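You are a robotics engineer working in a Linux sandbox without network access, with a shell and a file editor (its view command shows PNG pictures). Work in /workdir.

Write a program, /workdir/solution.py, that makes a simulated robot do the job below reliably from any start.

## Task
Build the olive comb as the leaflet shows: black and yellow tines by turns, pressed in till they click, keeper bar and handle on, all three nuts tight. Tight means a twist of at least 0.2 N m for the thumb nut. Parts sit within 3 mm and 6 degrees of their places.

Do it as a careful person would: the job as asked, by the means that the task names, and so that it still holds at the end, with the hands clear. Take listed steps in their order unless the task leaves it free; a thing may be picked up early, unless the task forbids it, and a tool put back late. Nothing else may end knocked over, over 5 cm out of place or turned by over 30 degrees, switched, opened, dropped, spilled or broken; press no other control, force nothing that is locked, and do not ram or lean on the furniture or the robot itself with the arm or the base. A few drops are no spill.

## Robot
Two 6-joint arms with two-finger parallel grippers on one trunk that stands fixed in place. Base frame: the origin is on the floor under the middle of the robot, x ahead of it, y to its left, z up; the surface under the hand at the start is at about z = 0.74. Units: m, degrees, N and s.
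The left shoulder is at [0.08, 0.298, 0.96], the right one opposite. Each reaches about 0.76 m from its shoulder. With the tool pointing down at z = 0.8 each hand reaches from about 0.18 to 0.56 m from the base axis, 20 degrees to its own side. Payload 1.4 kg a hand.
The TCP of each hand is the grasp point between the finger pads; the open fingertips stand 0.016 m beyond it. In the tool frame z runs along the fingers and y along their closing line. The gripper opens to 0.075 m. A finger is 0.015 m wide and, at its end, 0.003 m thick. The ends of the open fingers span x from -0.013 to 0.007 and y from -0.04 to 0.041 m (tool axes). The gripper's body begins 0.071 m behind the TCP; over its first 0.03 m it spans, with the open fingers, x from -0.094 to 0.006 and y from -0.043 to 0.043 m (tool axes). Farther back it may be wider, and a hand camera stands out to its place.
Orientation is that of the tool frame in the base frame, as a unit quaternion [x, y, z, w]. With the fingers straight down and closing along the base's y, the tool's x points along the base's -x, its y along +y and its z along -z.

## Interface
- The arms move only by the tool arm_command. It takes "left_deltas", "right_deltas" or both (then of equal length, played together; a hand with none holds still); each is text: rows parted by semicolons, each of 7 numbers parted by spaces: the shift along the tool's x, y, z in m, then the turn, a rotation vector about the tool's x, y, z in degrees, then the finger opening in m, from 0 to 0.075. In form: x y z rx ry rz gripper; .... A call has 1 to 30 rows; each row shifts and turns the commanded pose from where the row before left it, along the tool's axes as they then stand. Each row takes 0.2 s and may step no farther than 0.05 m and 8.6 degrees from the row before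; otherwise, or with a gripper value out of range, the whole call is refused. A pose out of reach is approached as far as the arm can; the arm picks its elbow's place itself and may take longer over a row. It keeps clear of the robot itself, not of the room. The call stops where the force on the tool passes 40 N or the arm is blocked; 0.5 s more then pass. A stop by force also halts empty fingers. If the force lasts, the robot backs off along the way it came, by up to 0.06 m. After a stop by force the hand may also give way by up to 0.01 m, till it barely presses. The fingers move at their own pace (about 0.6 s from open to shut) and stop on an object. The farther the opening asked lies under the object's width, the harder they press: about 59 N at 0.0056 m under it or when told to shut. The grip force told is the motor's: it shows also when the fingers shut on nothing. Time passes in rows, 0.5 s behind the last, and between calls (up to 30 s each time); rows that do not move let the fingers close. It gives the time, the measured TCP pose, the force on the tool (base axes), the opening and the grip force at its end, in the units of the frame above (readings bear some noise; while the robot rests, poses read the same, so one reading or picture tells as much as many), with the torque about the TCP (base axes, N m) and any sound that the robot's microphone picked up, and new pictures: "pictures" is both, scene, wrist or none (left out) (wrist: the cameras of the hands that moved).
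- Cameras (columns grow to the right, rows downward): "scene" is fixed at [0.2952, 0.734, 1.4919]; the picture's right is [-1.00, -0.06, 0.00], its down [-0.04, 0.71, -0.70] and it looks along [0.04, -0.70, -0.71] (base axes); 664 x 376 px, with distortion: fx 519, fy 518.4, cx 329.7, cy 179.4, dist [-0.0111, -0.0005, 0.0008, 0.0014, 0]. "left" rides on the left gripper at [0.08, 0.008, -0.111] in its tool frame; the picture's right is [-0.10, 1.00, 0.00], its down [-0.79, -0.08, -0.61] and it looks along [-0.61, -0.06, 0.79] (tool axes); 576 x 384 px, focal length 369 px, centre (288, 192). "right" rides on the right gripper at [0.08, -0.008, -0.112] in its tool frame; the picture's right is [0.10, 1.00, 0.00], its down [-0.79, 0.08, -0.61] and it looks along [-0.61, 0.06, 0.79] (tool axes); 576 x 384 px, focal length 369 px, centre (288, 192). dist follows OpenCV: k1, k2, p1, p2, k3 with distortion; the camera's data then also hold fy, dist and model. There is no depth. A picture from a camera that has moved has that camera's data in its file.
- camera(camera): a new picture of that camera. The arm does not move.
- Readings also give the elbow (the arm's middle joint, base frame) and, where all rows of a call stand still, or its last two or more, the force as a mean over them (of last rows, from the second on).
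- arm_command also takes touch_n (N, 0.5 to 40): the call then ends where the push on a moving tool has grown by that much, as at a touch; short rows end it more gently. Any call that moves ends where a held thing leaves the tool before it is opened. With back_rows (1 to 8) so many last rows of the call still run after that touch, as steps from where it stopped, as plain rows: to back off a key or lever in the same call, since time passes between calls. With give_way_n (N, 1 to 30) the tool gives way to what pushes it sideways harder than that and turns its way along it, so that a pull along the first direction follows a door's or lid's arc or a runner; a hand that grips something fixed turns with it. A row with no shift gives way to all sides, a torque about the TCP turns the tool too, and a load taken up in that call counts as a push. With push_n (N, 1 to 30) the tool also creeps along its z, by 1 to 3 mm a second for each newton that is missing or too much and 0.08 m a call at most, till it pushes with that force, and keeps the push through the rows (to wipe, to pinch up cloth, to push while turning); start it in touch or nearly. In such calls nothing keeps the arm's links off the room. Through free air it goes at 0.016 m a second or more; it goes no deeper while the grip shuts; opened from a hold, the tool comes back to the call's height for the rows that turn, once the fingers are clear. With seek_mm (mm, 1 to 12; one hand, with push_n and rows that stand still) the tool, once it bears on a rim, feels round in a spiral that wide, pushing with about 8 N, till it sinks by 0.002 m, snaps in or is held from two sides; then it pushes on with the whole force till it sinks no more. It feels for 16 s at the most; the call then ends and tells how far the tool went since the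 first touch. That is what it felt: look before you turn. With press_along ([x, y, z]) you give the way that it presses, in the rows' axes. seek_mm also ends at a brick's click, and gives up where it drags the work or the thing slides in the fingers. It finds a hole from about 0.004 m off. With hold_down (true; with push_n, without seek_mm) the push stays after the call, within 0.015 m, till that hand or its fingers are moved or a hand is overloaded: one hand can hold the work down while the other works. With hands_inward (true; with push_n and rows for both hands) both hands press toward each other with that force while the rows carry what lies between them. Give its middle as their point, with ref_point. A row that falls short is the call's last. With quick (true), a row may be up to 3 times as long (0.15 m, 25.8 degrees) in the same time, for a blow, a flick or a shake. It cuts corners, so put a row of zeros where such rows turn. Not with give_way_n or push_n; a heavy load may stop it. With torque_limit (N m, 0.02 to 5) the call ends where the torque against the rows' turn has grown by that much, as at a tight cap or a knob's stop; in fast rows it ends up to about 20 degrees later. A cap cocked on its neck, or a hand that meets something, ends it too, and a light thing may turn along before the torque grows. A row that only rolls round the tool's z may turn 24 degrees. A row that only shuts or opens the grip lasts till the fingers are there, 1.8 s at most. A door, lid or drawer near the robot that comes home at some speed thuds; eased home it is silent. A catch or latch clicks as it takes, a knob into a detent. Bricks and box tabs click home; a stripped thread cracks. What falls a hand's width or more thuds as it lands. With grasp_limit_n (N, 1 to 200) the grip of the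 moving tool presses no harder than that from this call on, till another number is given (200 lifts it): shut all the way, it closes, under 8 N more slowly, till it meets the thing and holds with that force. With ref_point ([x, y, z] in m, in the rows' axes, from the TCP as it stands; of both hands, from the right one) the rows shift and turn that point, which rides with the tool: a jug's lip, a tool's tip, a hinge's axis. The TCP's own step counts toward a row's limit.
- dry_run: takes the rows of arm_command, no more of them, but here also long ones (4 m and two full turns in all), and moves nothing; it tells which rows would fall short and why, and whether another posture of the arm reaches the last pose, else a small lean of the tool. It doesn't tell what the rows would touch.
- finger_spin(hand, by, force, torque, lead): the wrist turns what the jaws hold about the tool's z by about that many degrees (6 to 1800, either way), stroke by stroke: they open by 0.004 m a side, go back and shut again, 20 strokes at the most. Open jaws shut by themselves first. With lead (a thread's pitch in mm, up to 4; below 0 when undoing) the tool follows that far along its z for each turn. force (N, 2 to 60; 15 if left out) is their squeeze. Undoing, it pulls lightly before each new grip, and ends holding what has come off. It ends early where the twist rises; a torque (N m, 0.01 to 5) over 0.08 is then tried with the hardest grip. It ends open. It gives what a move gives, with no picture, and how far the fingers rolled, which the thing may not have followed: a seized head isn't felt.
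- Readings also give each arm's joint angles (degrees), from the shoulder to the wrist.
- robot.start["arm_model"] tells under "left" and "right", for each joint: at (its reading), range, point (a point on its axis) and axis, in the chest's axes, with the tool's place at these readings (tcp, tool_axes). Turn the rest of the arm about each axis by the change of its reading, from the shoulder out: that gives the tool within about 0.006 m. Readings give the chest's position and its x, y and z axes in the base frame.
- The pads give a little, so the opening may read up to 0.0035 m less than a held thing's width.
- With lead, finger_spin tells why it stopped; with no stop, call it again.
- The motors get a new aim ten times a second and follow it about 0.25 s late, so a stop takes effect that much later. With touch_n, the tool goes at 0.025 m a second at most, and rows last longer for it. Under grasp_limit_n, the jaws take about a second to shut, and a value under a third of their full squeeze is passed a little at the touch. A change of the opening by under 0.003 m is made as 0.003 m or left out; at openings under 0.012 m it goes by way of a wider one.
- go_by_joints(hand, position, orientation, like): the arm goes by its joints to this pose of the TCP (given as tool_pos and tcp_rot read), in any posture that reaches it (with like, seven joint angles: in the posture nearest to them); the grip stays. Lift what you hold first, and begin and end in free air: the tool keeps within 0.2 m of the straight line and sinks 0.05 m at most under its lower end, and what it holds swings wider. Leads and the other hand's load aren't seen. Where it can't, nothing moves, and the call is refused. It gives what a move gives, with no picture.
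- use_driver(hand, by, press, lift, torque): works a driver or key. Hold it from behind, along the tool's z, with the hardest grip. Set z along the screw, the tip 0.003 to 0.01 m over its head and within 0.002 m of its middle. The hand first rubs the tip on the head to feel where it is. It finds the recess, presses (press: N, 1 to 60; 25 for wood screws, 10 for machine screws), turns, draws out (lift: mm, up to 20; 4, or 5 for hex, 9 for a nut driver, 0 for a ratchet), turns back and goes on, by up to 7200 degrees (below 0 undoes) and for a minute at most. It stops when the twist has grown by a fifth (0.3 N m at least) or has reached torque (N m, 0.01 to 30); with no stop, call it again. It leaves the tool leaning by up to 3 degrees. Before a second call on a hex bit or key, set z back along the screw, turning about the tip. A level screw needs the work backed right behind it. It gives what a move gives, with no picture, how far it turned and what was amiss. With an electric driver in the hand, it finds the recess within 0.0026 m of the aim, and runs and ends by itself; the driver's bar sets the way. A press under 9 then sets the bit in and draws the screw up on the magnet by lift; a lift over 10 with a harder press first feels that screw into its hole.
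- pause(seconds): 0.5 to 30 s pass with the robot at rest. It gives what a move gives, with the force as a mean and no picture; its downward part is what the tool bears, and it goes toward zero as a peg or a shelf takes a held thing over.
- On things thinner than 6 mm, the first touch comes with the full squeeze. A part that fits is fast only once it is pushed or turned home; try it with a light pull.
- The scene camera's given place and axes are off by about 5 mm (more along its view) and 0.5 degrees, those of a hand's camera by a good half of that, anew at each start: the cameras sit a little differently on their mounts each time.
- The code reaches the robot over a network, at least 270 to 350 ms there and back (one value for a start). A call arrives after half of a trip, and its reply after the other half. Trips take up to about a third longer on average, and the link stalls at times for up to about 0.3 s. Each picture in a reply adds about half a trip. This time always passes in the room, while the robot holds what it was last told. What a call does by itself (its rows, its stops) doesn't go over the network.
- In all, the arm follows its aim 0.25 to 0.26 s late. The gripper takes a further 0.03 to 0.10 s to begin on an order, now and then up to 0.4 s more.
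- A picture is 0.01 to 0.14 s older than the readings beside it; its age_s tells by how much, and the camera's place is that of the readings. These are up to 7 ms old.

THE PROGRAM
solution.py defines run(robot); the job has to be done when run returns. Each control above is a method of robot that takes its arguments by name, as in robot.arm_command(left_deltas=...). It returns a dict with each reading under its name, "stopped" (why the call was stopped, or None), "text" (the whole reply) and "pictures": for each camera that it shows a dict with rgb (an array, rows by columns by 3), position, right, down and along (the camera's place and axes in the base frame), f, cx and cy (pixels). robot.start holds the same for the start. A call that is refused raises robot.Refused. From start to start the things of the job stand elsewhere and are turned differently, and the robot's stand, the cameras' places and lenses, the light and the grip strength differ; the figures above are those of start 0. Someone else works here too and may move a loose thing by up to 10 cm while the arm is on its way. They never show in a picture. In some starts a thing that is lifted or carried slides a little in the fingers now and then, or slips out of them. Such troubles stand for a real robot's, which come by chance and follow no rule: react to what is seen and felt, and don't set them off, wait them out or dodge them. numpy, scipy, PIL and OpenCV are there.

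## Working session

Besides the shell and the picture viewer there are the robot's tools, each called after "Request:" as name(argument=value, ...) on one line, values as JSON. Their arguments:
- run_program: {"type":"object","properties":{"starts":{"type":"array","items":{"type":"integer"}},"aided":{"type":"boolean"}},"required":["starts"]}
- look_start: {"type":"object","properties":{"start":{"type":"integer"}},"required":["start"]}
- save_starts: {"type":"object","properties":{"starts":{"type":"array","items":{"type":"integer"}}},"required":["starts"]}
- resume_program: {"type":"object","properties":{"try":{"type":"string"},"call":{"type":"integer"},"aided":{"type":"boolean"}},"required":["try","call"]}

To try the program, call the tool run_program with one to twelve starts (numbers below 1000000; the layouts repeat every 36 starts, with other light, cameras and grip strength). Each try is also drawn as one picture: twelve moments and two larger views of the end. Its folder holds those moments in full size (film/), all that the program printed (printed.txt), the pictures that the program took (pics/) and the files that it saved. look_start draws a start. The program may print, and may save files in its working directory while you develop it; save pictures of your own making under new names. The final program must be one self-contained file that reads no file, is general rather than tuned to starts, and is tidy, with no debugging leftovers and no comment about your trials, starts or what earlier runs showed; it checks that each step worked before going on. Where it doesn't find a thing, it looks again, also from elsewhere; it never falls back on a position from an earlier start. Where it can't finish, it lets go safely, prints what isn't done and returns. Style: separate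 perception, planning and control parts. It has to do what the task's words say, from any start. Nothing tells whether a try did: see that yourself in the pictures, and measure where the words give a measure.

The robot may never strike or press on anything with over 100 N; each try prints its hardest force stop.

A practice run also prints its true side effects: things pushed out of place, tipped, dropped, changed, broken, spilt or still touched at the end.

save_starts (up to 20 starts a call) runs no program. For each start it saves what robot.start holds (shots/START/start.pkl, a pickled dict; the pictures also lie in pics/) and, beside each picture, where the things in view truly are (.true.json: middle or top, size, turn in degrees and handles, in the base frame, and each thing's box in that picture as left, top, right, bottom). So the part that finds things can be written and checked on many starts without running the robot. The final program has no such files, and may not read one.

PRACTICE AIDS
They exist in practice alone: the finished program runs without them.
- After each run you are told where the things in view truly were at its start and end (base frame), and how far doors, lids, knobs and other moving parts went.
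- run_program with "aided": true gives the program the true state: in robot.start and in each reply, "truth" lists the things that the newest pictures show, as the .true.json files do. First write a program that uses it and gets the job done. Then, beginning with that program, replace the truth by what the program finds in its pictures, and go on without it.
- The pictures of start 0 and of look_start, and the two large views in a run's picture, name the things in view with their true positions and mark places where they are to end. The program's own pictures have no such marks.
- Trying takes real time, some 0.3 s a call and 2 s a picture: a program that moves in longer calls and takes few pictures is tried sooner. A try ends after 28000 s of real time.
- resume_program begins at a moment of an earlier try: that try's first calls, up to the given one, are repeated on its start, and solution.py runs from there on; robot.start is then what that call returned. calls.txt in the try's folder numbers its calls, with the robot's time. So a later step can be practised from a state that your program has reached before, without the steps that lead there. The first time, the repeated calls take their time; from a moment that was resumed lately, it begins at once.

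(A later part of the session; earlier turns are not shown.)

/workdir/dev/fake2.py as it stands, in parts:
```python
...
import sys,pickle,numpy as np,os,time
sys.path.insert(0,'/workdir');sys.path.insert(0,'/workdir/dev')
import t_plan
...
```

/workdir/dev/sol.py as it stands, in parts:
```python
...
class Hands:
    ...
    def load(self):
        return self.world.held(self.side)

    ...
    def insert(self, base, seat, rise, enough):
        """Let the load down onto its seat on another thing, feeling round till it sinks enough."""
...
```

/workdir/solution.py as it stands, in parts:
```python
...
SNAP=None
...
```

View /workdir/v/b.png

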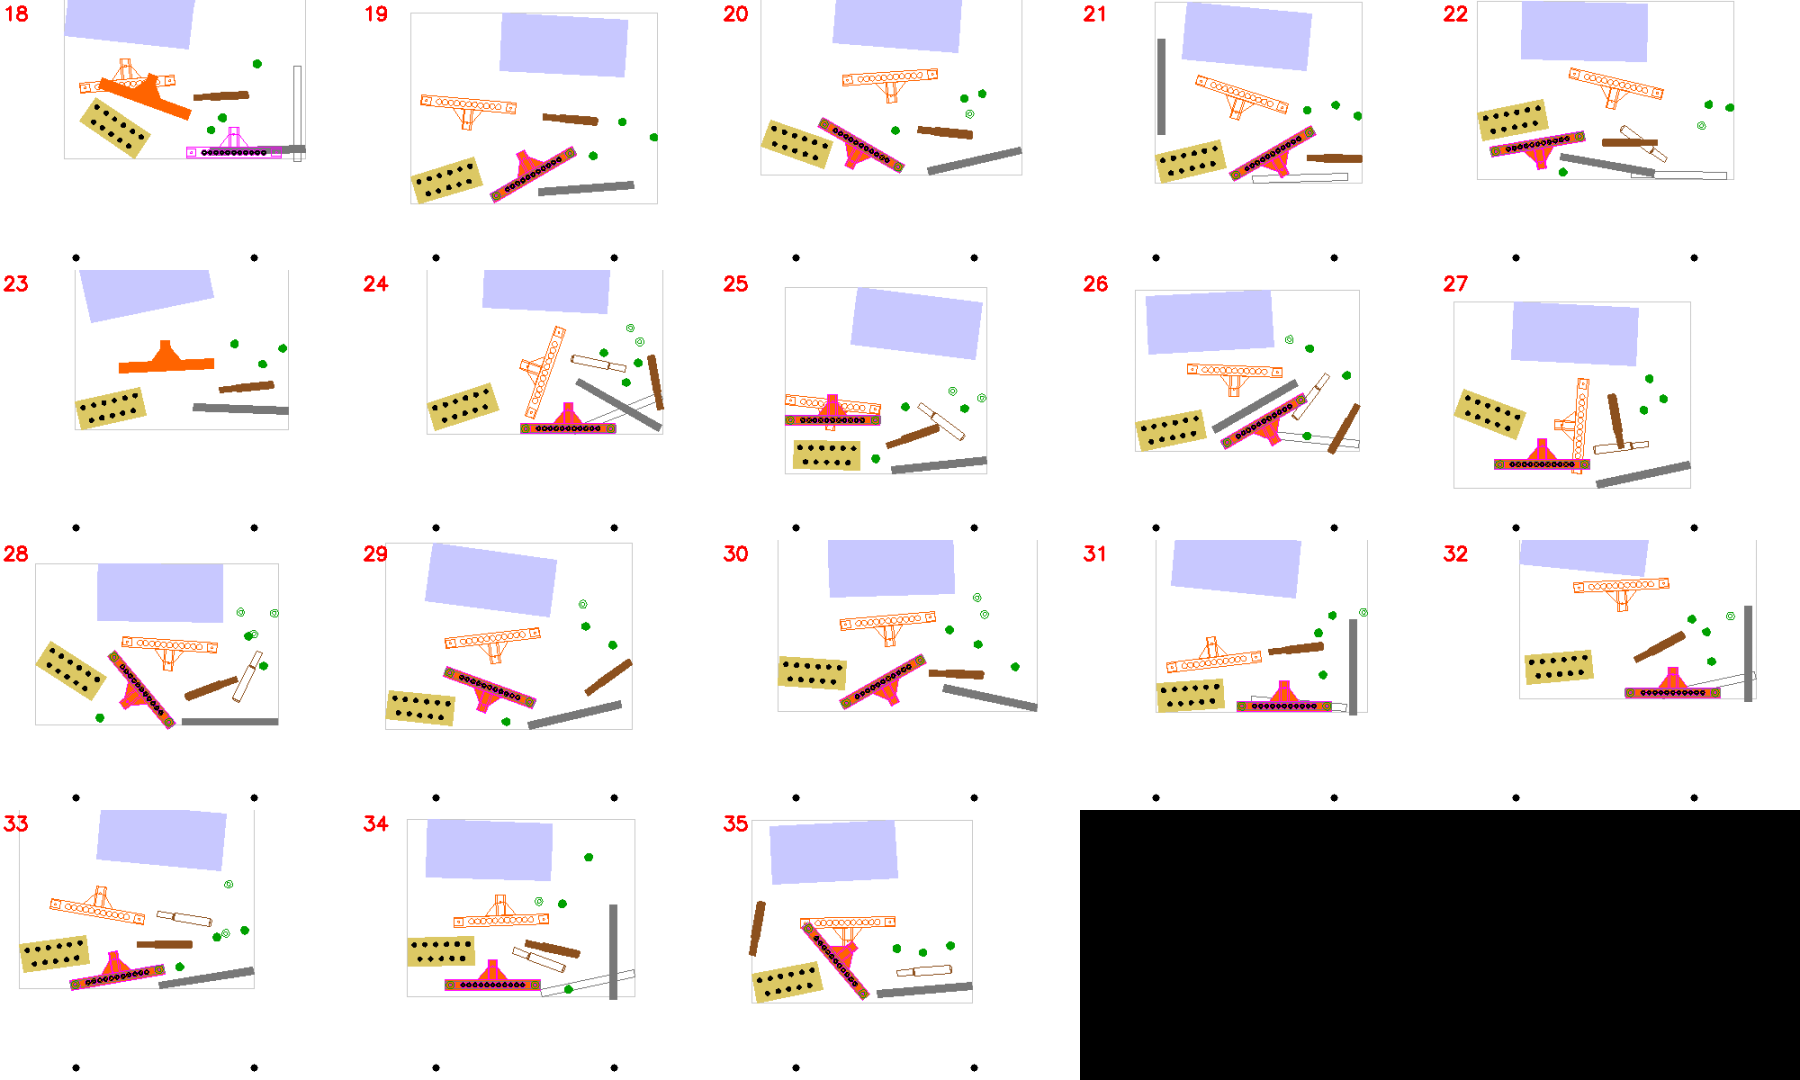

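Request:
run_program(starts=[36,37,38,39,40,41,42,43,44,45,46,47], aided=true)

```text
start 36: the program ran to its end; ended at 1914 s after 763 calls; force stops 0; side effects: none; picture: runs/015_start36/film.png
truly, at the start (base frame, m): comb head middle [0.46, 0.048, 0.767], turned -94.0 degrees; keeper bar middle [0.285, -0.254, 0.746], turned -79.0 degrees; comb handle middle [0.419, -0.246, 0.753], turned -25.0 degrees; long tine middle [0.336, 0.356, 0.794], turned -93.0 degrees; long tine middle [0.334, 0.32, 0.794], turned -93.0 degrees; long tine middle [0.332, 0.284, 0.794], turned -93.0 degrees; long tine middle [0.33, 0.248, 0.794], turned -93.0 degrees; long tine middle [0.329, 0.212, 0.794], turned -93.0 degrees; long tine middle [0.327, 0.176, 0.794], turned -93.0 degrees; short tine middle [0.287, 0.341, 0.783], turned -93.0 degrees; short tine middle [0.285, 0.305, 0.783], turned -93.0 degrees; short tine middle [0.283, 0.269, 0.783], turned -93.0 degrees; short tine middle [0.282, 0.233, 0.783], turned -93.0 degrees; short tine middle [0.28, 0.197, 0.783], turned -93.0 degrees; thumb nut middle [0.624, -0.1, 0.748], turned 83.0 degrees; thumb nut middle [0.466, -0.409, 0.748], turned -91.0 degrees
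truly, at the end (base frame, m): comb head middle [0.383, 0.122, 0.767], turned 49.0 degrees; keeper bar middle [0.357, 0.145, 0.774], turned -131.0 degrees; comb handle middle [0.288, -0.157, 0.753], turned 20.0 degrees; long tine middle [0.423, 0.22, 0.803], turned -70.0 degrees; long tine middle [0.397, 0.19, 0.803], turned -56.0 degrees; long tine middle [0.37, 0.16, 0.803], turned -71.0 degrees; long tine middle [0.344, 0.13, 0.803], turned -57.0 degrees; long tine middle [0.318, 0.099, 0.803], turned -103.0 degrees; long tine middle [0.292, 0.069, 0.803], turned -161.0 degrees; short tine middle [0.41, 0.205, 0.792], turned -116.0 degrees; short tine middle [0.383, 0.175, 0.792], turned -9.0 degrees; short tine middle [0.357, 0.145, 0.792], turned -23.0 degrees; short tine middle [0.331, 0.114, 0.792], turned -101.0 degrees; short tine middle [0.305, 0.084, 0.792], turned -86.0 degrees; thumb nut middle [0.451, 0.253, 0.789], turned -153.0 degrees; thumb nut middle [0.263, 0.037, 0.789], turned -150.0 degrees
GAVE UP the handle cannot be brought to its place

start 37: the program ran to its end; ended at 1972 s after 833 calls; force stops 0; side effects: none; picture: runs/015_start37/film.png
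truly, at the start (base frame, m): comb head middle [0.479, -0.089, 0.767], turned -83.0 degrees; keeper bar middle [0.286, -0.366, 0.746], turned -92.0 degrees; comb handle middle [0.346, -0.244, 0.753], turned 2.0 degrees; long tine middle [0.382, 0.329, 0.794], turned -60.0 degrees; long tine middle [0.4, 0.298, 0.794], turned -60.0 degrees; long tine middle [0.418, 0.266, 0.794], turned -60.0 degrees; long tine middle [0.436, 0.235, 0.794], turned -60.0 degrees; long tine middle [0.453, 0.204, 0.794], turned -60.0 degrees; long tine middle [0.471, 0.173, 0.794], turned -60.0 degrees; short tine middle [0.349, 0.29, 0.783], turned -60.0 degrees; short tine middle [0.367, 0.258, 0.783], turned -60.0 degrees; short tine middle [0.385, 0.227, 0.783], turned -60.0 degrees; short tine middle [0.403, 0.196, 0.783], turned -60.0 degrees; short tine middle [0.421, 0.165, 0.783], turned -60.0 degrees; thumb nut middle [0.608, -0.266, 0.748], turned -78.0 degrees; thumb nut middle [0.402, -0.412, 0.748], turned -49.0 degrees
truly, at the end (base frame, m): comb head middle [0.345, -0.094, 0.767], turned -59.0 degrees; keeper bar middle [0.374, -0.076, 0.774], turned 121.0 degrees; comb handle middle [0.263, -0.142, 0.753], turned -60.0 degrees; long tine middle [0.426, -0.162, 0.803], turned -119.0 degrees; long tine middle [0.405, -0.127, 0.803], turned -150.0 degrees; long tine middle [0.385, -0.093, 0.803], turned -150.0 degrees; long tine middle [0.364, -0.059, 0.803], turned -89.0 degrees; long tine middle [0.343, -0.025, 0.803], turned -148.0 degrees; long tine middle [0.322, 0.009, 0.803], turned -90.0 degrees; short tine middle [0.416, -0.145, 0.792], turned -119.0 degrees; short tine middle [0.395, -0.11, 0.792], turned -73.0 degrees; short tine middle [0.374, -0.076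, 0.792], turned -59.0 degrees; short tine middle [0.353, -0.042, 0.792], turned -58.0 degrees; short tine middle [0.333, -0.008, 0.792], turned -58.0 degrees; thumb nut middle [0.448, -0.198, 0.789], turned -12.0 degrees; thumb nut middle [0.3, 0.046, 0.789], turned 17.0 degrees
done

start 38: the program ran to its end; ended at 1923 s after 702 calls; force stops 0; side effects: none; picture: runs/015_start38/film.png
truly, at the start (base frame, m): comb head middle [0.483, -0.196, 0.767], turned -165.0 degrees; keeper bar middle [0.329, -0.482, 0.746], turned -82.0 degrees; comb handle middle [0.478, -0.445, 0.753], turned 27.0 degrees; long tine middle [0.576, 0.188, 0.794], turned -103.0 degrees; long tine middle [0.568, 0.153, 0.794], turned -103.0 degrees; long tine middle [0.56, 0.118, 0.794], turned -103.0 degrees; long tine middle [0.552, 0.082, 0.794], turned -103.0 degrees; long tine middle [0.544, 0.047, 0.794], turned -103.0 degrees; long tine middle [0.536, 0.012, 0.794], turned -103.0 degrees; short tine middle [0.525, 0.181, 0.783], turned -103.0 degrees; short tine middle [0.517, 0.146, 0.783], turned -103.0 degrees; short tine middle [0.509, 0.111, 0.783], turned -103.0 degrees; short tine middle [0.501, 0.076, 0.783], turned -103.0 degrees; short tine middle [0.493, 0.041, 0.783], turned -103.0 degrees; thumb nut middle [0.624, -0.399, 0.748], turned 77.0 degrees; tine board middle [0.532, 0.105, 0.748], turned -103.0 degrees
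truly, at the end (base frame, m): comb head middle [0.409, -0.118, 0.767], turned 109.0 degrees; keeper bar middle [0.377, -0.129, 0.774], turned 108.0 degrees; comb handle middle [0.481, -0.448, 0.753], turned 27.0 degrees; long tine middle [0.345, -0.034, 0.803], turned -161.0 degrees; long tine middle [0.357, -0.072, 0.803], turned -176.0 degrees; long tine middle [0.37, -0.11, 0.803], turned -176.0 degrees; long tine middle [0.383, -0.148, 0.803], turned -161.0 degrees; long tine middle [0.396, -0.186, 0.803], turned -160.0 degrees; long tine middle [0.408, -0.224, 0.803], turned -132.0 degrees; short tine middle [0.351, -0.053, 0.792], turned -147.0 degrees; short tine middle [0.364, -0.091, 0.792], turned -147.0 degrees; short tine middle [0.377, -0.129, 0.792], turned -146.0 degrees; thumb nut middle [0.331, 0.007, 0.789], turned 88.0 degrees; thumb nut middle [0.422, -0.265, 0.789], turned 66.0 degrees; thumb nut middle [0.549, -0.342, 0.748], turned -10.0 degrees
GAVE UP the head is not where it was

start 39: the program ran to its end; ended at 1888 s after 763 calls; force stops 0; side effects: none; picture: runs/015_start39/film.png
truly, at the start (base frame, m): comb head middle [0.61, 0.001, 0.767], turned -88.0 degrees; keeper bar middle [0.339, -0.242, 0.746], turned 105.0 degrees; comb handle middle [0.443, -0.07, 0.753], turned -9.0 degrees; long tine middle [0.508, 0.284, 0.794], turned -107.0 degrees; long tine middle [0.498, 0.25, 0.794], turned -107.0 degrees; long tine middle [0.488, 0.215, 0.794], turned -107.0 degrees; long tine middle [0.478, 0.181, 0.794], turned -107.0 degrees; long tine middle [0.467, 0.146, 0.794], turned -107.0 degrees; long tine middle [0.457, 0.112, 0.794], turned -107.0 degrees; short tine middle [0.457, 0.281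, 0.783], turned -107.0 degrees; short tine middle [0.447, 0.246, 0.783], turned -107.0 degrees; short tine middle [0.437, 0.212, 0.783], turned -107.0 degrees; short tine middle [0.426, 0.177, 0.783], turned -107.0 degrees; short tine middle [0.416, 0.142, 0.783], turned -107.0 degrees; thumb nut middle [0.643, -0.249, 0.748], turned -2.0 degrees; thumb nut middle [0.562, -0.317, 0.748], turned 100.0 degrees
truly, at the end (base frame, m): comb head middle [0.351, -0.06, 0.767], turned -41.0 degrees; keeper bar middle [0.374, -0.035, 0.774], turned 139.0 degrees; comb handle middle [0.486, -0.225, 0.753], turned -100.0 degrees; long tine middle [0.449, -0.1, 0.803], turned -145.0 degrees; long tine middle [0.419, -0.074, 0.803], turned -145.0 degrees; long tine middle [0.389, -0.048, 0.803], turned -145.0 degrees; long tine middle [0.358, -0.021, 0.803], turned -145.0 degrees; long tine middle [0.328, 0.005, 0.803], turned -146.0 degrees; long tine middle [0.298, 0.031, 0.803], turned -131.0 degrees; short tine middle [0.434, -0.087, 0.792], turned -145.0 degrees; short tine middle [0.404, -0.061, 0.792], turned -145.0 degrees; short tine middle [0.373, -0.035, 0.792], turned -131.0 degrees; short tine middle [0.343, -0.008, 0.792], turned -131.0 degrees; short tine middle [0.313, 0.018, 0.792], turned -146.0 degrees; thumb nut middle [0.481, -0.128, 0.789], turned 40.0 degrees; thumb nut middle [0.266, 0.059, 0.789], turned -94.0 degrees
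GAVE UP the right arm was stopped on its way

start 40: the program ran to its end; ended at 2050 s after 840 calls; force stops 0; side effects: none; picture: runs/015_start40/film.png
truly, at the start (base frame, m): comb head middle [0.552, -0.102, 0.767], turned -92.0 degrees; keeper bar middle [0.364, -0.175, 0.746], turned -99.0 degrees; comb handle middle [0.445, -0.182, 0.753], turned -7.0 degrees; long tine middle [0.434, 0.312, 0.794], turned -67.0 degrees; long tine middle [0.449, 0.278, 0.794], turned -67.0 degrees; long tine middle [0.463, 0.245, 0.794], turned -67.0 degrees; long tine middle [0.477, 0.212, 0.794], turned -67.0 degrees; long tine middle [0.491, 0.179, 0.794], turned -67.0 degrees; long tine middle [0.505, 0.146, 0.794], turned -67.0 degrees; short tine middle [0.397, 0.276, 0.783], turned -67.0 degrees; short tine middle [0.412, 0.243, 0.783], turned -67.0 degrees; short tine middle [0.426, 0.21, 0.783], turned -67.0 degrees; short tine middle [0.44, 0.177, 0.783], turned -67.0 degrees; short tine middle [0.454, 0.144, 0.783], turned -67.0 degrees; thumb nut middle [0.67, -0.32, 0.748], turned -145.0 degrees; thumb nut middle [0.551, -0.398, 0.748], turned -82.0 degrees
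truly, at the end (base frame, m): comb head middle [0.403, -0.086, 0.767], turned -58.0 degrees; keeper bar middle [0.432, -0.068, 0.774], turned -58.0 degrees; comb handle middle [0.323, -0.136, 0.753], turned -58.0 degrees; long tine middle [0.485, -0.153, 0.803], turned -132.0 degrees; long tine middle [0.464, -0.119, 0.803], turned -149.0 degrees; long tine middle [0.443, -0.085, 0.803], turned -148.0 degrees; long tine middle [0.422, -0.051, 0.803], turned -148.0 degrees; long tine middle [0.4, -0.017, 0.803], turned -149.0 degrees; long tine middle [0.379, 0.017, 0.803], turned -148.0 degrees; short tine middle [0.474, -0.136, 0.792], turned -118.0 degrees; short tine middle [0.453, -0.102, 0.792], turned -133.0 degrees; short tine middle [0.432, -0.068, 0.792], turned -58.0 degrees; short tine middle [0.411, -0.034, 0.792], turned -59.0 degrees; short tine middle [0.39, 0.0, 0.792], turned -43.0 degrees; thumb nut middle [0.507, -0.189, 0.789], turned 138.0 degrees; thumb nut middle [0.357, 0.054, 0.789], turned 17.0 degrees
done

start 41: the program ran to its end; ended at 1809 s after 662 calls; force stops 0; side effects: none; picture: runs/015_start41/film.png
truly, at the start (base frame, m): comb head middle [0.493, 0.245, 0.767], turned 94.0 degrees; keeper bar middle [0.323, -0.163, 0.746], turned -83.0 degrees; comb handle middle [0.46, -0.239, 0.753], turned -9.0 degrees; long tine middle [0.315, 0.3, 0.794], turned -88.0 degrees; long tine middle [0.316, 0.264, 0.794], turned -88.0 degrees; long tine middle [0.317, 0.228, 0.794], turned -88.0 degrees; long tine middle [0.319, 0.192, 0.794], turned -88.0 degrees; long tine middle [0.32, 0.156, 0.794], turned -88.0 degrees; long tine middle [0.322, 0.12, 0.794], turned -88.0 degrees; short tine middle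 [0.267, 0.28, 0.783], turned -88.0 degrees; short tine middle [0.269, 0.244, 0.783], turned -88.0 degrees; short tine middle [0.27, 0.208, 0.783], turned -88.0 degrees; short tine middle [0.272, 0.172, 0.783], turned -88.0 degrees; short tine middle [0.273, 0.136, 0.783], turned -88.0 degrees; thumb nut middle [0.546, -0.225, 0.748], turned -86.0 degrees; thumb nut middle [0.641, -0.281, 0.748], turned 53.0 degrees
truly, at the end (base frame, m): comb head middle [0.451, 0.244, 0.767], turned 76.0 degrees; keeper bar middle [0.419, 0.252, 0.774], turned -104.0 degrees; comb handle middle [0.421, -0.063, 0.753], turned 20.0 degrees; long tine middle [0.423, 0.272, 0.803], turned -90.0 degrees; long tine middle [0.403, 0.194, 0.803], turned -59.0 degrees; long tine middle [0.393, 0.155, 0.803], turned -179.0 degrees; long tine middle [0.413, 0.233, 0.803], turned -134.0 degrees; short tine middle [0.398, 0.175, 0.792], turned -44.0 degrees; short tine middle [0.408, 0.214, 0.792], turned -59.0 degrees; thumb nut middle [0.453, 0.391, 0.789], turned -82.0 degrees; thumb nut middle [0.383, 0.114, 0.789], turned 102.0 degrees; thumb nut middle [0.541, -0.058, 0.748], turned 4.0 degrees; tine board middle [0.293, 0.209, 0.748], turned -88.0 degrees
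GAVE UP the head is not where it was

start 42: the program ran to its end; ended at 448 s after 136 calls; force stops 0; side effects: none; picture: runs/015_start42/film.png
truly, at the start (base frame, m): comb head middle [0.597, 0.018, 0.767], turned -175.0 degrees; keeper bar middle [0.396, -0.283, 0.746], turned -90.0 degrees; comb handle middle [0.508, -0.283, 0.753], turned -135.0 degrees; long tine middle [0.526, 0.341, 0.794], turned -112.0 degrees; long tine middle [0.513, 0.307, 0.794], turned -112.0 degrees; long tine middle [0.499, 0.274, 0.794], turned -112.0 degrees; long tine middle [0.486, 0.24, 0.794], turned -112.0 degrees; long tine middle [0.473, 0.207, 0.794], turned -112.0 degrees; long tine middle [0.46, 0.173, 0.794], turned -112.0 degrees; short tine middle [0.475, 0.342, 0.783], turned -112.0 degrees; short tine middle [0.461, 0.308, 0.783], turned -112.0 degrees; short tine middle [0.448, 0.275, 0.783], turned -112.0 degrees; short tine middle [0.435, 0.241, 0.783], turned -112.0 degrees; short tine middle [0.422, 0.208, 0.783], turned -112.0 degrees; thumb nut middle [0.55, -0.078, 0.748], turned 99.0 degrees; thumb nut middle [0.732, -0.316, 0.748], turned 3.0 degrees
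truly, at the end (base frame, m): comb head middle [0.415, -0.145, 0.767], turned 91.0 degrees; keeper bar middle [0.559, -0.219, 0.746], turned -60.0 degrees; comb handle middle [0.515, -0.345, 0.753], turned 21.0 degrees; long tine middle [0.526, 0.341, 0.794], turned -112.0 degrees; long tine middle [0.513, 0.307, 0.794], turned -112.0 degrees; long tine middle [0.499, 0.274, 0.794], turned -112.0 degrees; long tine middle [0.486, 0.24, 0.794], turned -112.0 degrees; long tine middle [0.473, 0.207, 0.794], turned -112.0 degrees; long tine middle [0.46, 0.173, 0.794], turned -112.0 degrees; short tine middle [0.475, 0.342, 0.783], turned -112.0 degrees; short tine middle [0.461, 0.308, 0.783], turned -112.0 degrees; short tine middle [0.448, 0.275, 0.783], turned -112.0 degrees; short tine middle [0.435, 0.241, 0.783], turned -112.0 degrees; short tine middle [0.422, 0.208, 0.783], turned -112.0 degrees; thumb nut middle [0.55, -0.078, 0.748], turned 99.0 degrees; thumb nut middle [0.412, -0.416, 0.748], turned -25.0 degrees
GAVE UP the rack is not where it was

start 43: the program ran to its end; ended at 1832 s after 658 calls; force stops 0; side effects: none; picture: runs/015_start43/film.png
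truly, at the start (base frame, m): comb head middle [0.599, 0.145, 0.767], turned -101.0 degrees; keeper bar middle [0.341, -0.208, 0.746], turned 88.0 degrees; comb handle middle [0.483, -0.06, 0.753], turned 179.0 degrees; long tine middle [0.467, 0.301, 0.794], turned -89.0 degrees; long tine middle [0.468, 0.265, 0.794], turned -89.0 degrees; long tine middle [0.468, 0.229, 0.794], turned -89.0 degrees; long tine middle [0.469, 0.193, 0.794], turned -89.0 degrees; long tine middle [0.47, 0.157, 0.794], turned -89.0 degrees; long tine middle [0.471, 0.121, 0.794], turned -89.0 degrees; short tine middle [0.419, 0.282, 0.783], turned -89.0 degrees; short tine middle [0.42, 0.246, 0.783], turned -89.0 degrees; short tine middle [0.421, 0.21, 0.783], turned -89.0 degrees; short tine middle [0.422, 0.174, 0.783], turned -89.0 degrees; short tine middle [0.422, 0.138, 0.783], turned -89.0 degrees; thumb nut middle [0.477, -0.218, 0.748], turned 50.0 degrees; thumb nut middle [0.551, -0.291, 0.748], turned 102.0 degrees
truly, at the end (base frame, m): comb head middle [0.433, -0.095, 0.767], turned 120.0 degrees; keeper bar middle [0.403, -0.111, 0.774], turned -60.0 degrees; comb handle middle [0.383, -0.267, 0.753], turned 20.0 degrees; long tine middle [0.354, -0.025, 0.803], turned -151.0 degrees; long tine middle [0.374, -0.059, 0.803], turned -165.0 degrees; long tine middle [0.394, -0.094, 0.803], turned -150.0 degrees; long tine middle [0.413, -0.129, 0.803], turned -151.0 degrees; long tine middle [0.433, -0.164, 0.803], turned -150.0 degrees; long tine middle [0.453, -0.199, 0.803], turned 150.0 degrees; short tine middle [0.364, -0.042, 0.792], turned -151.0 degrees; short tine middle [0.384, -0.077, 0.792], turned -150.0 degrees; short tine middle [0.404, -0.112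, 0.792], turned -150.0 degrees; short tine middle [0.423, -0.146, 0.792], turned -150.0 degrees; short tine middle [0.443, -0.181, 0.792], turned -150.0 degrees; thumb nut middle [0.333, 0.013, 0.789], turned 83.0 degrees; thumb nut middle [0.474, -0.236, 0.789], turned 119.0 degrees
GAVE UP the head is not where it was

start 44: the program ran to its end; ended at 2197 s after 898 calls; force stops 0; side effects: none; picture: runs/015_start44/film.png
truly, at the start (base frame, m): comb head middle [0.625, 0.048, 0.767], turned -89.0 degrees; keeper bar middle [0.425, -0.12, 0.746], turned -86.0 degrees; comb handle middle [0.499, -0.199, 0.753], turned 10.0 degrees; long tine middle [0.457, 0.351, 0.794], turned -79.0 degrees; long tine middle [0.464, 0.315, 0.794], turned -79.0 degrees; long tine middle [0.47, 0.28, 0.794], turned -79.0 degrees; long tine middle [0.477, 0.244, 0.794], turned -79.0 degrees; long tine middle [0.483, 0.209, 0.794], turned -79.0 degrees; long tine middle [0.49, 0.174, 0.794], turned -79.0 degrees; short tine middle [0.413, 0.324, 0.783], turned -79.0 degrees; short tine middle [0.42, 0.289, 0.783], turned -79.0 degrees; short tine middle [0.426, 0.253, 0.783], turned -79.0 degrees; short tine middle [0.433, 0.218, 0.783], turned -79.0 degrees; short tine middle [0.439, 0.183, 0.783], turned -79.0 degrees; thumb nut middle [0.702, -0.263, 0.748], turned 51.0 degrees; thumb nut middle [0.593, -0.358, 0.748], turned -52.0 degrees
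truly, at the end (base frame, m): comb head middle [0.53, -0.026, 0.767], turned -88.0 degrees; keeper bar middle [0.564, -0.025, 0.774], turned -88.0 degrees; comb handle middle [0.435, -0.028, 0.753], turned -90.0 degrees; long tine middle [0.568, -0.125, 0.803], turned -162.0 degrees; long tine middle [0.567, -0.085, 0.803], turned -89.0 degrees; long tine middle [0.565, -0.045, 0.803], turned -88.0 degrees; long tine middle [0.564, -0.005, 0.803], turned -88.0 degrees; long tine middle [0.562, 0.035, 0.803], turned -26.0 degrees; long tine middle [0.561, 0.075, 0.803], turned 26.0 degrees; short tine middle [0.567, -0.105, 0.792], turned -89.0 degrees; short tine middle [0.566, -0.065, 0.792], turned -88.0 degrees; short tine middle [0.564, -0.025, 0.792], turned -88.0 degrees; short tine middle [0.563, 0.015, 0.792], turned -88.0 degrees; short tine middle [0.561, 0.055, 0.792], turned -88.0 degrees; thumb nut middle [0.57, -0.168, 0.789], turned 131.0 degrees; thumb nut middle [0.559, 0.118, 0.789], turned 14.0 degrees
done

start 45: the program ran to its end; ended at 1306 s after 507 calls; force stops 0; side effects: none; picture: runs/015_start45/film.png
truly, at the start (base frame, m): comb head middle [0.687, 0.165, 0.767], turned 90.0 degrees; keeper bar middle [0.434, -0.16, 0.746], turned -89.0 degrees; comb handle middle [0.545, -0.245, 0.753], turned 178.0 degrees; long tine middle [0.463, 0.341, 0.794], turned -55.0 degrees; long tine middle [0.484, 0.312, 0.794], turned -55.0 degrees; long tine middle [0.505, 0.282, 0.794], turned -55.0 degrees; long tine middle [0.525, 0.253, 0.794], turned -55.0 degrees; long tine middle [0.546, 0.224, 0.794], turned -55.0 degrees; long tine middle [0.567, 0.194, 0.794], turned -55.0 degrees; short tine middle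 [0.434, 0.299, 0.783], turned -55.0 degrees; short tine middle [0.455, 0.269, 0.783], turned -55.0 degrees; short tine middle [0.476, 0.24, 0.783], turned -55.0 degrees; short tine middle [0.497, 0.211, 0.783], turned -55.0 degrees; short tine middle [0.517, 0.181, 0.783], turned -55.0 degrees; thumb nut middle [0.672, -0.217, 0.748], turned -94.0 degrees; thumb nut middle [0.604, -0.169, 0.748], turned 55.0 degrees
truly, at the end (base frame, m): comb head middle [0.445, -0.115, 0.767], turned 84.0 degrees; keeper bar middle [0.412, -0.112, 0.774], turned -96.0 degrees; comb handle middle [0.545, -0.245, 0.753], turned 178.0 degrees; long tine middle [0.421, -0.012, 0.803], turned 9.0 degrees; long tine middle [0.417, -0.052, 0.803], turned 174.0 degrees; long tine middle [0.413, -0.092, 0.803], turned 175.0 degrees; long tine middle [0.409, -0.132, 0.803], turned 175.0 degrees; long tine middle [0.405, -0.172, 0.803], turned 175.0 degrees; long tine middle [0.401, -0.211, 0.803], turned -51.0 degrees; short tine middle [0.419, -0.032, 0.792], turned -96.0 degrees; short tine middle [0.415, -0.072, 0.792], turned -66.0 degrees; short tine middle [0.411, -0.112, 0.792], turned -66.0 degrees; short tine middle [0.407, -0.152, 0.792], turned -65.0 degrees; short tine middle [0.403, -0.192, 0.792], turned -141.0 degrees; thumb nut middle [0.396, -0.254, 0.792], turned 47.0 degrees; thumb nut middle [0.426, 0.03, 0.789], turned 124.0 degrees
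GAVE UP the right arm cannot go where it should

start 46: the program ran to its end; ended at 1332 s after 508 calls; force stops 0; side effects: none; picture: runs/015_start46/film.png
truly, at the start (base frame, m): comb head middle [0.624, 0.123, 0.767], turned -85.0 degrees; keeper bar middle [0.39, -0.121, 0.746], turned -91.0 degrees; comb handle middle [0.495, -0.217, 0.753], turned 145.0 degrees; long tine middle [0.466, 0.33, 0.794], turned -89.0 degrees; long tine middle [0.467, 0.294, 0.794], turned -89.0 degrees; long tine middle [0.468, 0.258, 0.794], turned -89.0 degrees; long tine middle [0.468, 0.222, 0.794], turned -89.0 degrees; long tine middle [0.469, 0.186, 0.794], turned -89.0 degrees; long tine middle [0.469, 0.15, 0.794], turned -89.0 degrees; short tine middle [0.419, 0.311, 0.783], turned -89.0 degrees; short tine middle [0.419, 0.275, 0.783], turned -89.0 degrees; short tine middle [0.42, 0.239, 0.783], turned -89.0 degrees; short tine middle [0.42, 0.204, 0.783], turned -89.0 degrees; short tine middle [0.421, 0.168, 0.783], turned -89.0 degrees; thumb nut middle [0.645, -0.153, 0.748], turned 80.0 degrees; thumb nut middle [0.619, -0.218, 0.748], turned 83.0 degrees
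truly, at the end (base frame, m): comb head middle [0.433, 0.082, 0.767], turned -135.0 degrees; keeper bar middle [0.457, 0.058, 0.774], turned -135.0 degrees; comb handle middle [0.495, -0.217, 0.753], turned 145.0 degrees; long tine middle [0.386, -0.013, 0.803], turned -136.0 degrees; long tine middle [0.415, 0.015, 0.803], turned -152.0 degrees; long tine middle [0.443, 0.043, 0.803], turned -150.0 degrees; long tine middle [0.472, 0.071, 0.803], turned -136.0 degrees; long tine middle [0.5, 0.099, 0.803], turned -135.0 degrees; long tine middle [0.529, 0.128, 0.803], turned -16.0 degrees; short tine middle [0.4, 0.001, 0.792], turned -151.0 degrees; short tine middle [0.429, 0.029, 0.792], turned -150.0 degrees; short tine middle [0.457, 0.057, 0.792], turned -150.0 degrees; short tine middle [0.486, 0.085, 0.792], turned -136.0 degrees; short tine middle [0.514, 0.114, 0.792], turned -136.0 degrees; thumb nut middle [0.355, -0.043, 0.789], turned 73.0 degrees; thumb nut middle [0.559, 0.158, 0.792], turned -175.0 degrees
GAVE UP the nut 2 cannot be brought to its place

start 47: the program ran to its end; ended at 1559 s after 743 calls; force stops 0; side effects: none; picture: runs/015_start47/film.png
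truly, at the start (base frame, m): comb head middle [0.423, -0.053, 0.767], turned -100.0 degrees; keeper bar middle [0.239, -0.279, 0.746], turned -103.0 degrees; comb handle middle [0.339, -0.355, 0.753], turned 169.0 degrees; long tine middle [0.497, 0.35, 0.794], turned -119.0 degrees; long tine middle [0.48, 0.318, 0.794], turned -119.0 degrees; long tine middle [0.462, 0.287, 0.794], turned -119.0 degrees; long tine middle [0.444, 0.255, 0.794], turned -119.0 degrees; long tine middle [0.427, 0.224, 0.794], turned -119.0 degrees; long tine middle [0.409, 0.193, 0.794], turned -119.0 degrees; short tine middle [0.447, 0.357, 0.783], turned -119.0 degrees; short tine middle [0.429, 0.326, 0.783], turned -119.0 degrees; short tine middle [0.411, 0.295, 0.783], turned -119.0 degrees; short tine middle [0.394, 0.263, 0.783], turned -119.0 degrees; short tine middle [0.376, 0.232, 0.783], turned -119.0 degrees; thumb nut middle [0.514, -0.32, 0.748], turned 20.0 degrees; thumb nut middle [0.536, -0.395, 0.748], turned 138.0 degrees
truly, at the end (base frame, m): comb head middle [0.345, 0.071, 0.767], turned -153.0 degrees; keeper bar middle [0.361, 0.041, 0.774], turned -153.0 degrees; comb handle middle [0.339, -0.355, 0.753], turned 169.0 degrees; long tine middle [0.272, -0.004, 0.803], turned 101.0 degrees; long tine middle [0.307, 0.014, 0.803], turned -123.0 degrees; long tine middle [0.343, 0.032, 0.803], turned -77.0 degrees; short tine middle [0.289, 0.005, 0.792], turned 162.0 degrees; short tine middle [0.325, 0.023, 0.792], turned -153.0 degrees; thumb nut middle [0.514, -0.314, 0.748], turned 14.0 degrees; thumb nut middle [0.337, -0.12, 0.748], turned -177.0 degrees; thumb nut middle [0.527, -0.456, 0.748], turned 161.0 degrees; tine board middle [0.429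, 0.284, 0.748], turned -120.0 degrees
GAVE UP the right arm was stopped on its way
```

```bash
cd /workdir && cat > dev/tr.sh <<'E'
#!/bin/bash
# tr.sh RUNPREFIX : troubles per start
for d in /workdir/runs/$1*; do echo "== $(basename $d)"; awk '/SNAP [a-z]/ && !/SNAP trouble/ {s=$4" "$5" "$6} /TROUBLE|GAVE|Error/ {print s": "$0}' $d/out.txt | sed "s/TROUBLE the //; s/is not where it was/LOST/; s/'//g" | cut -c1-170; done
E
chmod +x dev/tr.sh; dev/tr.sh 015
```

```text
== 015_start36
yellow tine 3: [136 358] yellow tine 3 does not click [fit]
yellow tine 3: [161 427] yellow tine 3 does not click [fit]
yellow tine 3: [186 497] yellow tine 3 does not click [fit]
yellow tine 2: [227 609] yellow tine 2 does not click [fit]
nut 2 : [704 1730] left arm was stopped on its way [tighten, aim, reach_for, travel]
nut 2 : [706 1741] head LOST [tighten, aim, reach_for, make_sure, glance]
handle  : [762 1879] handle cannot be brought to its place [plan_arrangement, plan_arrangement]
handle  : [762 1879] handle cannot be brought to its place [plan_arrangement, plan_arrangement]
handle  : [762 1879] handle cannot be brought to its place [plan_arrangement, plan_arrangement]
handle  : [762 1879] handle cannot be brought to its place [plan_arrangement, plan_arrangement]
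handle  : [762 1879] handle cannot be brought to its place [plan_arrangement, plan_arrangement]
handle  : [762 1879] handle cannot be brought to its place [plan_arrangement, plan_arrangement]
handle  : [762 1879] handle cannot be brought to its place [plan_arrangement, plan_arrangement]
handle  : [762 1879] handle cannot be brought to its place [plan_arrangement, plan_arrangement]
handle  : [762 1879] GAVE UP the handle cannot be brought to its place
== 015_start37
nut 2 : [270 644] nut 2 LOST [fit, take, reach_for, glance]
handle  : [614 1441] handle does not go onto its seat [fit, insert]
nut 1 : [793 1883] right arm was stopped on its way [tighten, aim, reach_for, travel]
nut 1 : [812 1925] right arm was stopped on its way [tighten, aim, reach_for, travel]
== 015_start38
handle  : [517 1357] head LOST [fit, insert, make_sure, find_again, find]
handle  : [698 1905] GAVE UP the head LOST
== 015_start39
yellow tine 5: [84 225] yellow tine 5 does not click [fit]
bar  : [452 1043] bar does not go onto its seat [fit, insert]
nut 2 : [570 1348] head LOST [tighten, stroke]
nut 1 : [738 1782] head LOST [tighten, aim, reach_for, make_sure, glance]
nut 1 : [743 1808] right arm was stopped on its way [tighten, aim, reach_for, travel]
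nut 1 : [746 1820] right arm was stopped on its way [tighten, aim, reach_for, travel]
nut 1 : [749 1832] right arm was stopped on its way [tighten, aim, reach_for, travel]
nut 1 : [752 1843] right arm was stopped on its way [tighten, aim, reach_for, travel]
nut 1 : [755 1854] right arm was stopped on its way [tighten, aim, reach_for, travel]
nut 1 : [758 1866] right arm was stopped on its way [tighten, aim, reach_for, travel]
nut 1 : [761 1878] right arm was stopped on its way [tighten, aim, reach_for, travel]
nut 1 : [761 1878] GAVE UP the right arm was stopped on its way
== 015_start40
yellow tine 5: [96 257] yellow tine 5 does not click [fit]
nut 3 : [309 782] nut 3 LOST [fit, take, reach_for, glance]
handle  : [651 1603] handle does not go onto its seat [fit, insert]
== 015_start41
handle  : [552 1404] head LOST [fit, insert, make_sure, find_again, find]
handle  : [657 1787] GAVE UP the head LOST
== 015_start42
yellow tine 5: [72 204] nut 3 LOST [move, take, reach_for]
yellow tine 5: [78 229] nut 3 LOST [move, take, reach_for]
yellow tine 5: [84 253] nut 3 LOST [move, take, reach_for]
yellow tine 5: [90 278] nut 3 LOST [move, take, reach_for]
yellow tine 5: [96 305] nut 3 LOST [move, take, reach_for]
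yellow tine 5: [102 332] nut 3 LOST [move, take, reach_for]
yellow tine 5: [118 385] head LOST [move, take, reach_for, make_sure, glance]
yellow tine 5: [134 438] rack LOST [fit, take, reach_for, make_sure, glance]
yellow tine 5: [134 438] GAVE UP the rack LOST
== 015_start43
nut 1 : [401 1045] nut 1 LOST [fit, take, reach_for, make_sure, glance]
handle  : [578 1526] head LOST [fit, insert, make_sure, find_again, find]
handle  : [593 1578] place of the handle is out of reach [fit, insert, best_turn]
handle  : [600 1612] head LOST [move, take, reach_for, make_sure, glance]
handle  : [608 1649] head LOST [move, take, reach_for, make_sure, glance]
handle  : [624 1703] head LOST [move, take]
handle  : [640 1755] head LOST [move, take]
handle  : [648 1791] head LOST [move, take, reach_for, make_sure, glance]
handle  : [657 1826] head LOST [move, take]
handle  : [657 1826] GAVE UP the head LOST
== 015_start44
nut 1 : [458 1104] nut 1 cannot be turned where it is [tighten, aim]
handle  : [601 1501] handle LOST [fit, take, reach_for, make_sure, glance]
handle  : [726 1740] handle does not go onto its seat [fit, insert]
handle  : [734 1767] handle LOST [fit, take, reach_for, make_sure]
nut 3 : [760 1832] nut 3 LOST [fit, take, reach_for, glance]
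== 015_start45
nut 3 : [506 1271] right arm cannot go where it should [tighten, aim, reach_for, travel, check]
nut 3 : [506 1271] right arm cannot go where it should [tighten, aim, reach_for, travel, check]
nut 3 : [506 1271] right arm cannot go where it should [tighten, aim, reach_for, travel, check]
nut 3 : [506 1271] right arm cannot go where it should [tighten, aim, reach_for, travel, check]
nut 3 : [506 1271] right arm cannot go where it should [tighten, aim, reach_for, travel, check]
nut 3 : [506 1271] right arm cannot go where it should [tighten, aim, reach_for, travel, check]
nut 3 : [506 1271] right arm cannot go where it should [tighten, aim, reach_for, travel, check]
nut 3 : [506 1271] right arm cannot go where it should [tighten, aim, reach_for, travel, check]
nut 3 : [506 1271] GAVE UP the right arm cannot go where it should
== 015_start46
nut 2 : [458 1176] head LOST [tighten, aim, reach_for]
nut 2 : [505 1293] head LOST [tighten, aim, reach_for, make_sure]
nut 2 : [507 1297] nut 2 cannot be brought to its place [plan_arrangement, plan_arrangement]
nut 2 : [507 1297] nut 2 cannot be brought to its place [plan_arrangement, plan_arrangement]
nut 2 : [507 1297] nut 2 cannot be brought to its place [plan_arrangement, plan_arrangement]
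nut 2 : [507 1297] nut 2 cannot be brought to its place [plan_arrangement, plan_arrangement]
nut 2 : [507 1297] nut 2 cannot be brought to its place [plan_arrangement, plan_arrangement]
nut 2 : [507 1297] nut 2 cannot be brought to its place [plan_arrangement, plan_arrangement]
nut 2 : [507 1297] GAVE UP the nut 2 cannot be brought to its place
== 015_start47
black tine 1: [224 582] left arm was stopped on its way [fit, take, reach_for, travel]
black tine 1: [233 616] head LOST [fit, insert, make_sure, glance]
nut 1 : [315 781] right arm was stopped on its way [fit, insert, travel]
nut 1 : [339 854] right arm was stopped on its way [fit, insert, travel]
nut 1 : [465 1041] right arm was stopped on its way [fit, insert, travel]
nut 1 : [483 1091] right arm was stopped on its way [fit, insert, travel]
nut 1 : [653 1340] nut 1 does not go onto its seat [fit, insert]
nut 1 : [706 1440] right arm was stopped on its way [fit, insert, travel]
nut 1 : [724 1492] right arm was stopped on its way [fit, insert, travel]
nut 1 : [738 1539] right arm was stopped on its way [fit, insert, travel]
nut 1 : [738 1539] GAVE UP the right arm was stopped on its way
```

```bash
cd /workdir/runs && for s in 36 37 39 47; do echo == $s; grep -B2 "was stopped on its way" 015_start$s/out.txt | grep -E "TEXT" | cut -c1-330 | head -4; done; cat 015*/out.txt | grep TEXT | sed 's/^\[[0-9 ]*\] *TEXT//; s/[0-9.]\+/N/g' | cut -c1-200 | sort | uniq -c | sort -rn | head -30
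```

```text
== 36
== 37
== 39
== 47
    121   heard: snap
     15  stopped in row N (right hand): the torque grew by the amount asked; the commanded pose is now the measured one 
      6  stopped in row N (left hand): the torque grew by the amount asked; the commanded pose is now the measured one 
```

```bash
cd /workdir/runs && cat > ../dev/lg.sh <<'E'
#!/bin/bash
# lg.sh RUN from to : log lines between calls
awk -v a=$2 -v b=$3 '{n=substr($1,2)+0} n>=a && n<=b' /workdir/runs/$1/out.txt | sed 's/bias.*F/F/; s/  */ /g' | cut -c1-${4:-170}
E
chmod +x ../dev/lg.sh; ../dev/lg.sh 015_start39 739 747; python - <<'E'
import pickle
L=pickle.load(open('015_start39/log.pkl','rb'))
print(L[743][1]);print(L[743][2]['text'])
E
```

```text
[739 1790] travel r [333. -64. 983.] lean 0 miss [ 3.7 -2.2 -26.6] F [2.3, 2.0, 0.1] gap 36.0
[740 1790] recognise right head True 637/677 [ 1.8 -8.6 -0. ] [ 0. -0. 3.8] arm [-0.1 -0. 0.2]
[740 1790] PLAN () cpu 5.52
[741 1804] travel r [246. 65. 856.] lean 10 miss [-12.9 -14.6 -26.8] F [-0.1, 0.4, 1.5] gap 36.0
[742 1804] track right head True 90/132 85/131 [-0.3 0.5 0. ] [-0. 0. -0.] arm [-0.3 -1. -0.3]
[743 1808] TROUBLE the right arm was stopped on its way ['tighten', 'aim', 'reach_for', 'travel']
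[743 1808] SNAP trouble743
[743 1808] PLAN () cpu 5.61
[744 1816] travel r [247. 66. 856.] lean 10 miss [1.6 1.7 0.4] F [2.4, 4.4, 1.2] gap 36.0
[745 1816] track right head True 107/158 103/156 [-0.2 0.2 0. ] [-0. 0. 0.] arm [-0. -0.5 -0.2]
[746 1820] TROUBLE the right arm was stopped on its way ['tighten', 'aim', 'reach_for', 'travel']
[746 1820] SNAP trouble746
[746 1820] PLAN () cpu 5.87
[747 1828] travel r [246. 66. 856.] lean 10 miss [ 2.8 -0.8 -3.1] F [1.9, 8.3, -1.4] gap 36.0
{'right_deltas': '-0.010035 0.006352 0.003384 -1.108960 -3.243535 -0.261318 0.036000; 0.000654 0.000011 -0.003897 -0.000456 0.001106 -0.000017 0.036000; 0.000231 0.000004 -0.001378 -0.000162 0.000391 -0.000006 0.036000; 0.005520 -0.004017 0.005137 0.492166 1.077929 -0.164724 0.036000; 0.008661 -0.007387 0.001154 1.507031 1.950840 -0.014644 0.036000; 0.004699 -0.003886 0.000932 0.800746 1.077532 0.012691 0.036000; 0.001662 -0.001349 0.000352 0.279399 0.383125 0.007940 0.036000; -0.001747 0.002800 0.005589 -0.406957 -0.063127 -0.092041 0.036000; -0.001995 0.000495 0.007989 -0.001404 -0.002364 -0.000371 0.036000; -0.003944 0.000421 0.010394 0.040198 -0.025226 0.075672 0.036000; -0.001728 0.000452 0.006919 -0.001400 -0.002067 -0.000361 0.036000; -0.000940 0.000237 0.003769 -0.000800 -0.001130 -0.000205 0.036000; -0.000333 0.000093 0.001330 -0.000277 -0.000399 -0.000071 0.036000'}
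time: 1808.2
left_tool_pos: [0.2038, 0.4928, 1.0005]
left_tcp_rot: [-0.478, 0.878, 0.006, -0.003]
left_contact_force: [-1.0, -0.3, -0.5]
left_ft_torque: [-0.03, -0.01, -0.01]
left_finger_gap: 0.019
left_gripper_force: 0.2
left_joint angles: [-53.5, 2.8, 0.0, 97.1, 80.2, 90.7, 3.6]
left_elbow: [0.0801, 0.327, 1.2242]
right_tool_pos: [0.2444, 0.0733, 0.827]
right_tcp_rot: [0.995, -0.068, 0.074, 0.002]
right_contact_force: [-0.3, -1.6, -0.8]
right_ft_torque: [-0.01, 0.04, 0.03]
right_finger_gap: 0.036
right_gripper_force: 0.0
right_joint angles: [73.0, 35.5, 0.0, 95.7, 47.2, 98.4, -99.2]
right_elbow: [0.111, -0.1342, 1.1749]
right hand out of reach, approached as far as the arm can: row 8 (row 8: the arm would meet the robot's body; short by 0.005 m and 0.0 degrees)
right joints allow a turn about the tool's z of: [0.0, -10.0]
chest position: [-0.0, 0.0001, 0.9601]
chest axes: [[1.0, 0.0, 0.0], [0.0, 1.0, 0.0], [0.0, 0.0, 1.0]]
```

```bash
cd /workdir/runs && python - <<'E'
import pickle,glob,re,sys
sys.path.insert(0,'/workdir/dev')
from sol import *
np.set_printoptions(precision=0,suppress=True,linewidth=200)
for f in sorted(glob.glob('0*/log.pkl')):
    L=pickle.load(open(f,'rb'));n=0
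    for i,(nm,kw,r) in enumerate(L):
        t=r.get('text','')
        if 'out of reach' in t:
            n+=1
            if n>4: continue
            l=[x for x in t.split('\n') if 'out of reach' in x][0];h=l.split()[0]
            print(f[:11],i,h[0],np.array(r[h+'_tool_pos'])*1000,np.array(r[h+'_joint angles']),l[l.index('('):][:110])
E
```

```text
005_start0/ 60 r [430. -18. 893.] [35. 64.  0. 27. 89. 90. 33.] (row 18: joint 4 at its end (1 is at the shoulder); short by 0.008 m and 1.0 degrees)
005_start0/ 69 r [446.  59. 897.] [ 45.  68.   0.  18.  80.  90. -24.] (row 4: the arm can't take that pose from this posture; short by 0.012 m and 1.0 degrees)
005_start0/ 84 r [ 169. -207.  900.] [ 29. -40.   0. 149.  55.  92.  51.] (row 3: the arm would meet the robot's body; short by 0.006 m and 2.0 degrees)
005_start0/ 90 r [ 204. -250.  886.] [ 12. -28.   0. 147.  50.  91.  28.] (row 2: the arm would meet the robot's body; short by 0.027 m and 6.0 degrees)
005_start11 31 l [485. 270. 888.] [ -1.  32.   0.  84.  64.  90. 118.] (row 5: joint 6 at its end (1 is at the shoulder); short by 0.009 m and 5.0 degrees)
005_start11 34 l [486. 274. 893.] [ -2.  32.   0.  82.  66.  90. 118.] (row 1: joint 6 at its end (1 is at the shoulder); short by 0.015 m and 6.0 degrees)
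005_start11 37 l [485. 275. 889.] [ -2.  33.   0.  82.  66.  90. 118.] (row 1: joint 6 at its end (1 is at the shoulder); short by 0.023 m and 8.0 degrees)
005_start11 40 l [485. 275. 889.] [ -2.  33.   0.  82.  66.  90. 118.] (row 1: joint 6 at its end (1 is at the shoulder); short by 0.018 m and 7.0 degrees)
005_start2/ 31 l [486.  18. 890.] [ 28.  41.   0.  72.  56.  85. 117.] (row 6: joint 6 at its end (1 is at the shoulder); short by 0.004 m and 3.0 degrees)
005_start2/ 34 l [485.  18. 890.] [ 28.  41.   0.  72.  56.  85. 118.] (row 1: joint 6 at its end (1 is at the shoulder); short by 0.029 m and 7.0 degrees)
005_start2/ 37 l [485.  17. 889.] [ 28.  41.   0.  72.  56.  85. 118.] (row 1: joint 6 at its end (1 is at the shoulder); short by 0.009 m and 6.0 degrees)
005_start2/ 40 l [486.  18. 891.] [ 27.  42.   0.  71.  57.  84. 118.] (row 1: joint 6 at its end (1 is at the shoulder); short by 0.016 m and 6.0 degrees)
005_start25 87 r [ 203. -222.  891.] [ 23. -28.   0. 145.  48.  91.  26.] (row 4: the arm would meet the robot's body; short by 0.016 m and 8.0 degrees)
005_start25 88 r [ 203. -222.  888.] [ 23. -28.   0. 146.  48.  91.  26.] (row 1: the arm would meet the robot's body; short by 0.019 m and 0.0 degrees)
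005_start25 111 r [ 473. -257.  833.] [  8.  64.   0.  43.  86.  88. -26.] (row 6: joint 4 at its end (1 is at the shoulder); short by 0.008 m and 4.0 degrees)
005_start25 119 r [ 481. -407.  832.] [-18.  63.   0.  44.  86.  94.  68.] (row 3: joint 4 at its end (1 is at the shoulder); short by 0.019 m and 0.0 degrees)
015_start36 691 l [267.  64. 805.] [ 56.  21.   0. 122.  33.  89. -73.] (row 6: the arm would meet the robot's body; short by 0.002 m and 7.0 degrees)
015_start36 692 l [266.  63. 805.] [ 56.  21.   0. 122.  33.  89. -73.] (row 1: the arm would meet the robot's body; short by 0.009 m and 1.0 degrees)
015_start36 693 l [266.  63. 805.] [ 56.  21.   0. 122.  33.  89. -73.] (row 1: the arm would meet the robot's body; short by 0.035 m and 6.0 degrees)
015_start36 694 l [266.  63. 805.] [ 56.  21.   0. 122.  33.  89. -73.] (row 1: the arm would meet the robot's body; short by 0.033 m and 8.0 degrees)
015_start37 783 r [ 316. -105.  778.] [ 38.  16.   0. 143.  -9.  93.   7.] (row 15: the arm would meet the robot's body; short by 0.002 m and 7.0 degrees)
015_start37 784 r [ 316. -105.  778.] [ 38.  16.   0. 143.  -9.  93.   7.] (row 1: the arm would meet the robot's body; short by 0.013 m and 3.0 degrees)
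015_start37 785 r [ 316. -105.  778.] [ 38.  16.   0. 143.  -9.  93.   7.] (row 1: the arm would meet the robot's body; short by 0.022 m and 4.0 degrees)
015_start37 786 r [ 316. -105.  778.] [ 38.  16.   0. 143.  -9.  93.   7.] (row 1: the arm would meet the robot's body; short by 0.023 m and 5.0 degrees)
015_start39 722 r [282. 113. 806.] [ 67.  47.   0.  78.  51.  91. -97.] (row 3: the arm would meet the robot's body; short by 0.004 m and 1.0 degrees)
015_start39 723 r [282. 113. 806.] [ 67.  47.   0.  78.  51.  91. -97.] (row 1: the arm would meet the robot's body; short by 0.027 m and 4.0 degrees)
015_start39 724 r [282. 113. 806.] [ 67.  47.   0.  79.  51.  91. -97.] (row 1: the arm would meet the robot's body; short by 0.028 m and 5.0 degrees)
015_start39 725 r [282. 113. 806.] [ 67.  47.   0.  79.  51.  91. -97.] (row 1: the arm would meet the robot's body; short by 0.027 m and 6.0 degrees)
015_start47 222 l [312.  -6. 823.] [ 56.  33.   0.  98.  46. 118.  86.] (row 6: the arm would meet the robot's body; short by 0.01 m and 2.0 degrees)
015_start47 224 l [294.   8. 794.] [ 56.  36.   0. 101.  46. 115.  87.] (row 1: the arm would meet the robot's body; short by 0.034 m and 6.0 degrees)
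015_start47 276 r [222.  -6. 833.] [ 69.  20.   0. 116.  39.  92. -74.] (row 2: the arm would meet the robot's body; short by 0.003 m and 0.0 degrees)
015_start47 277 r [222.  -6. 833.] [ 69.  20.   0. 116.  39.  92. -74.] (row 1: the arm would meet the robot's body; short by 0.004 m and 0.0 degrees)
```

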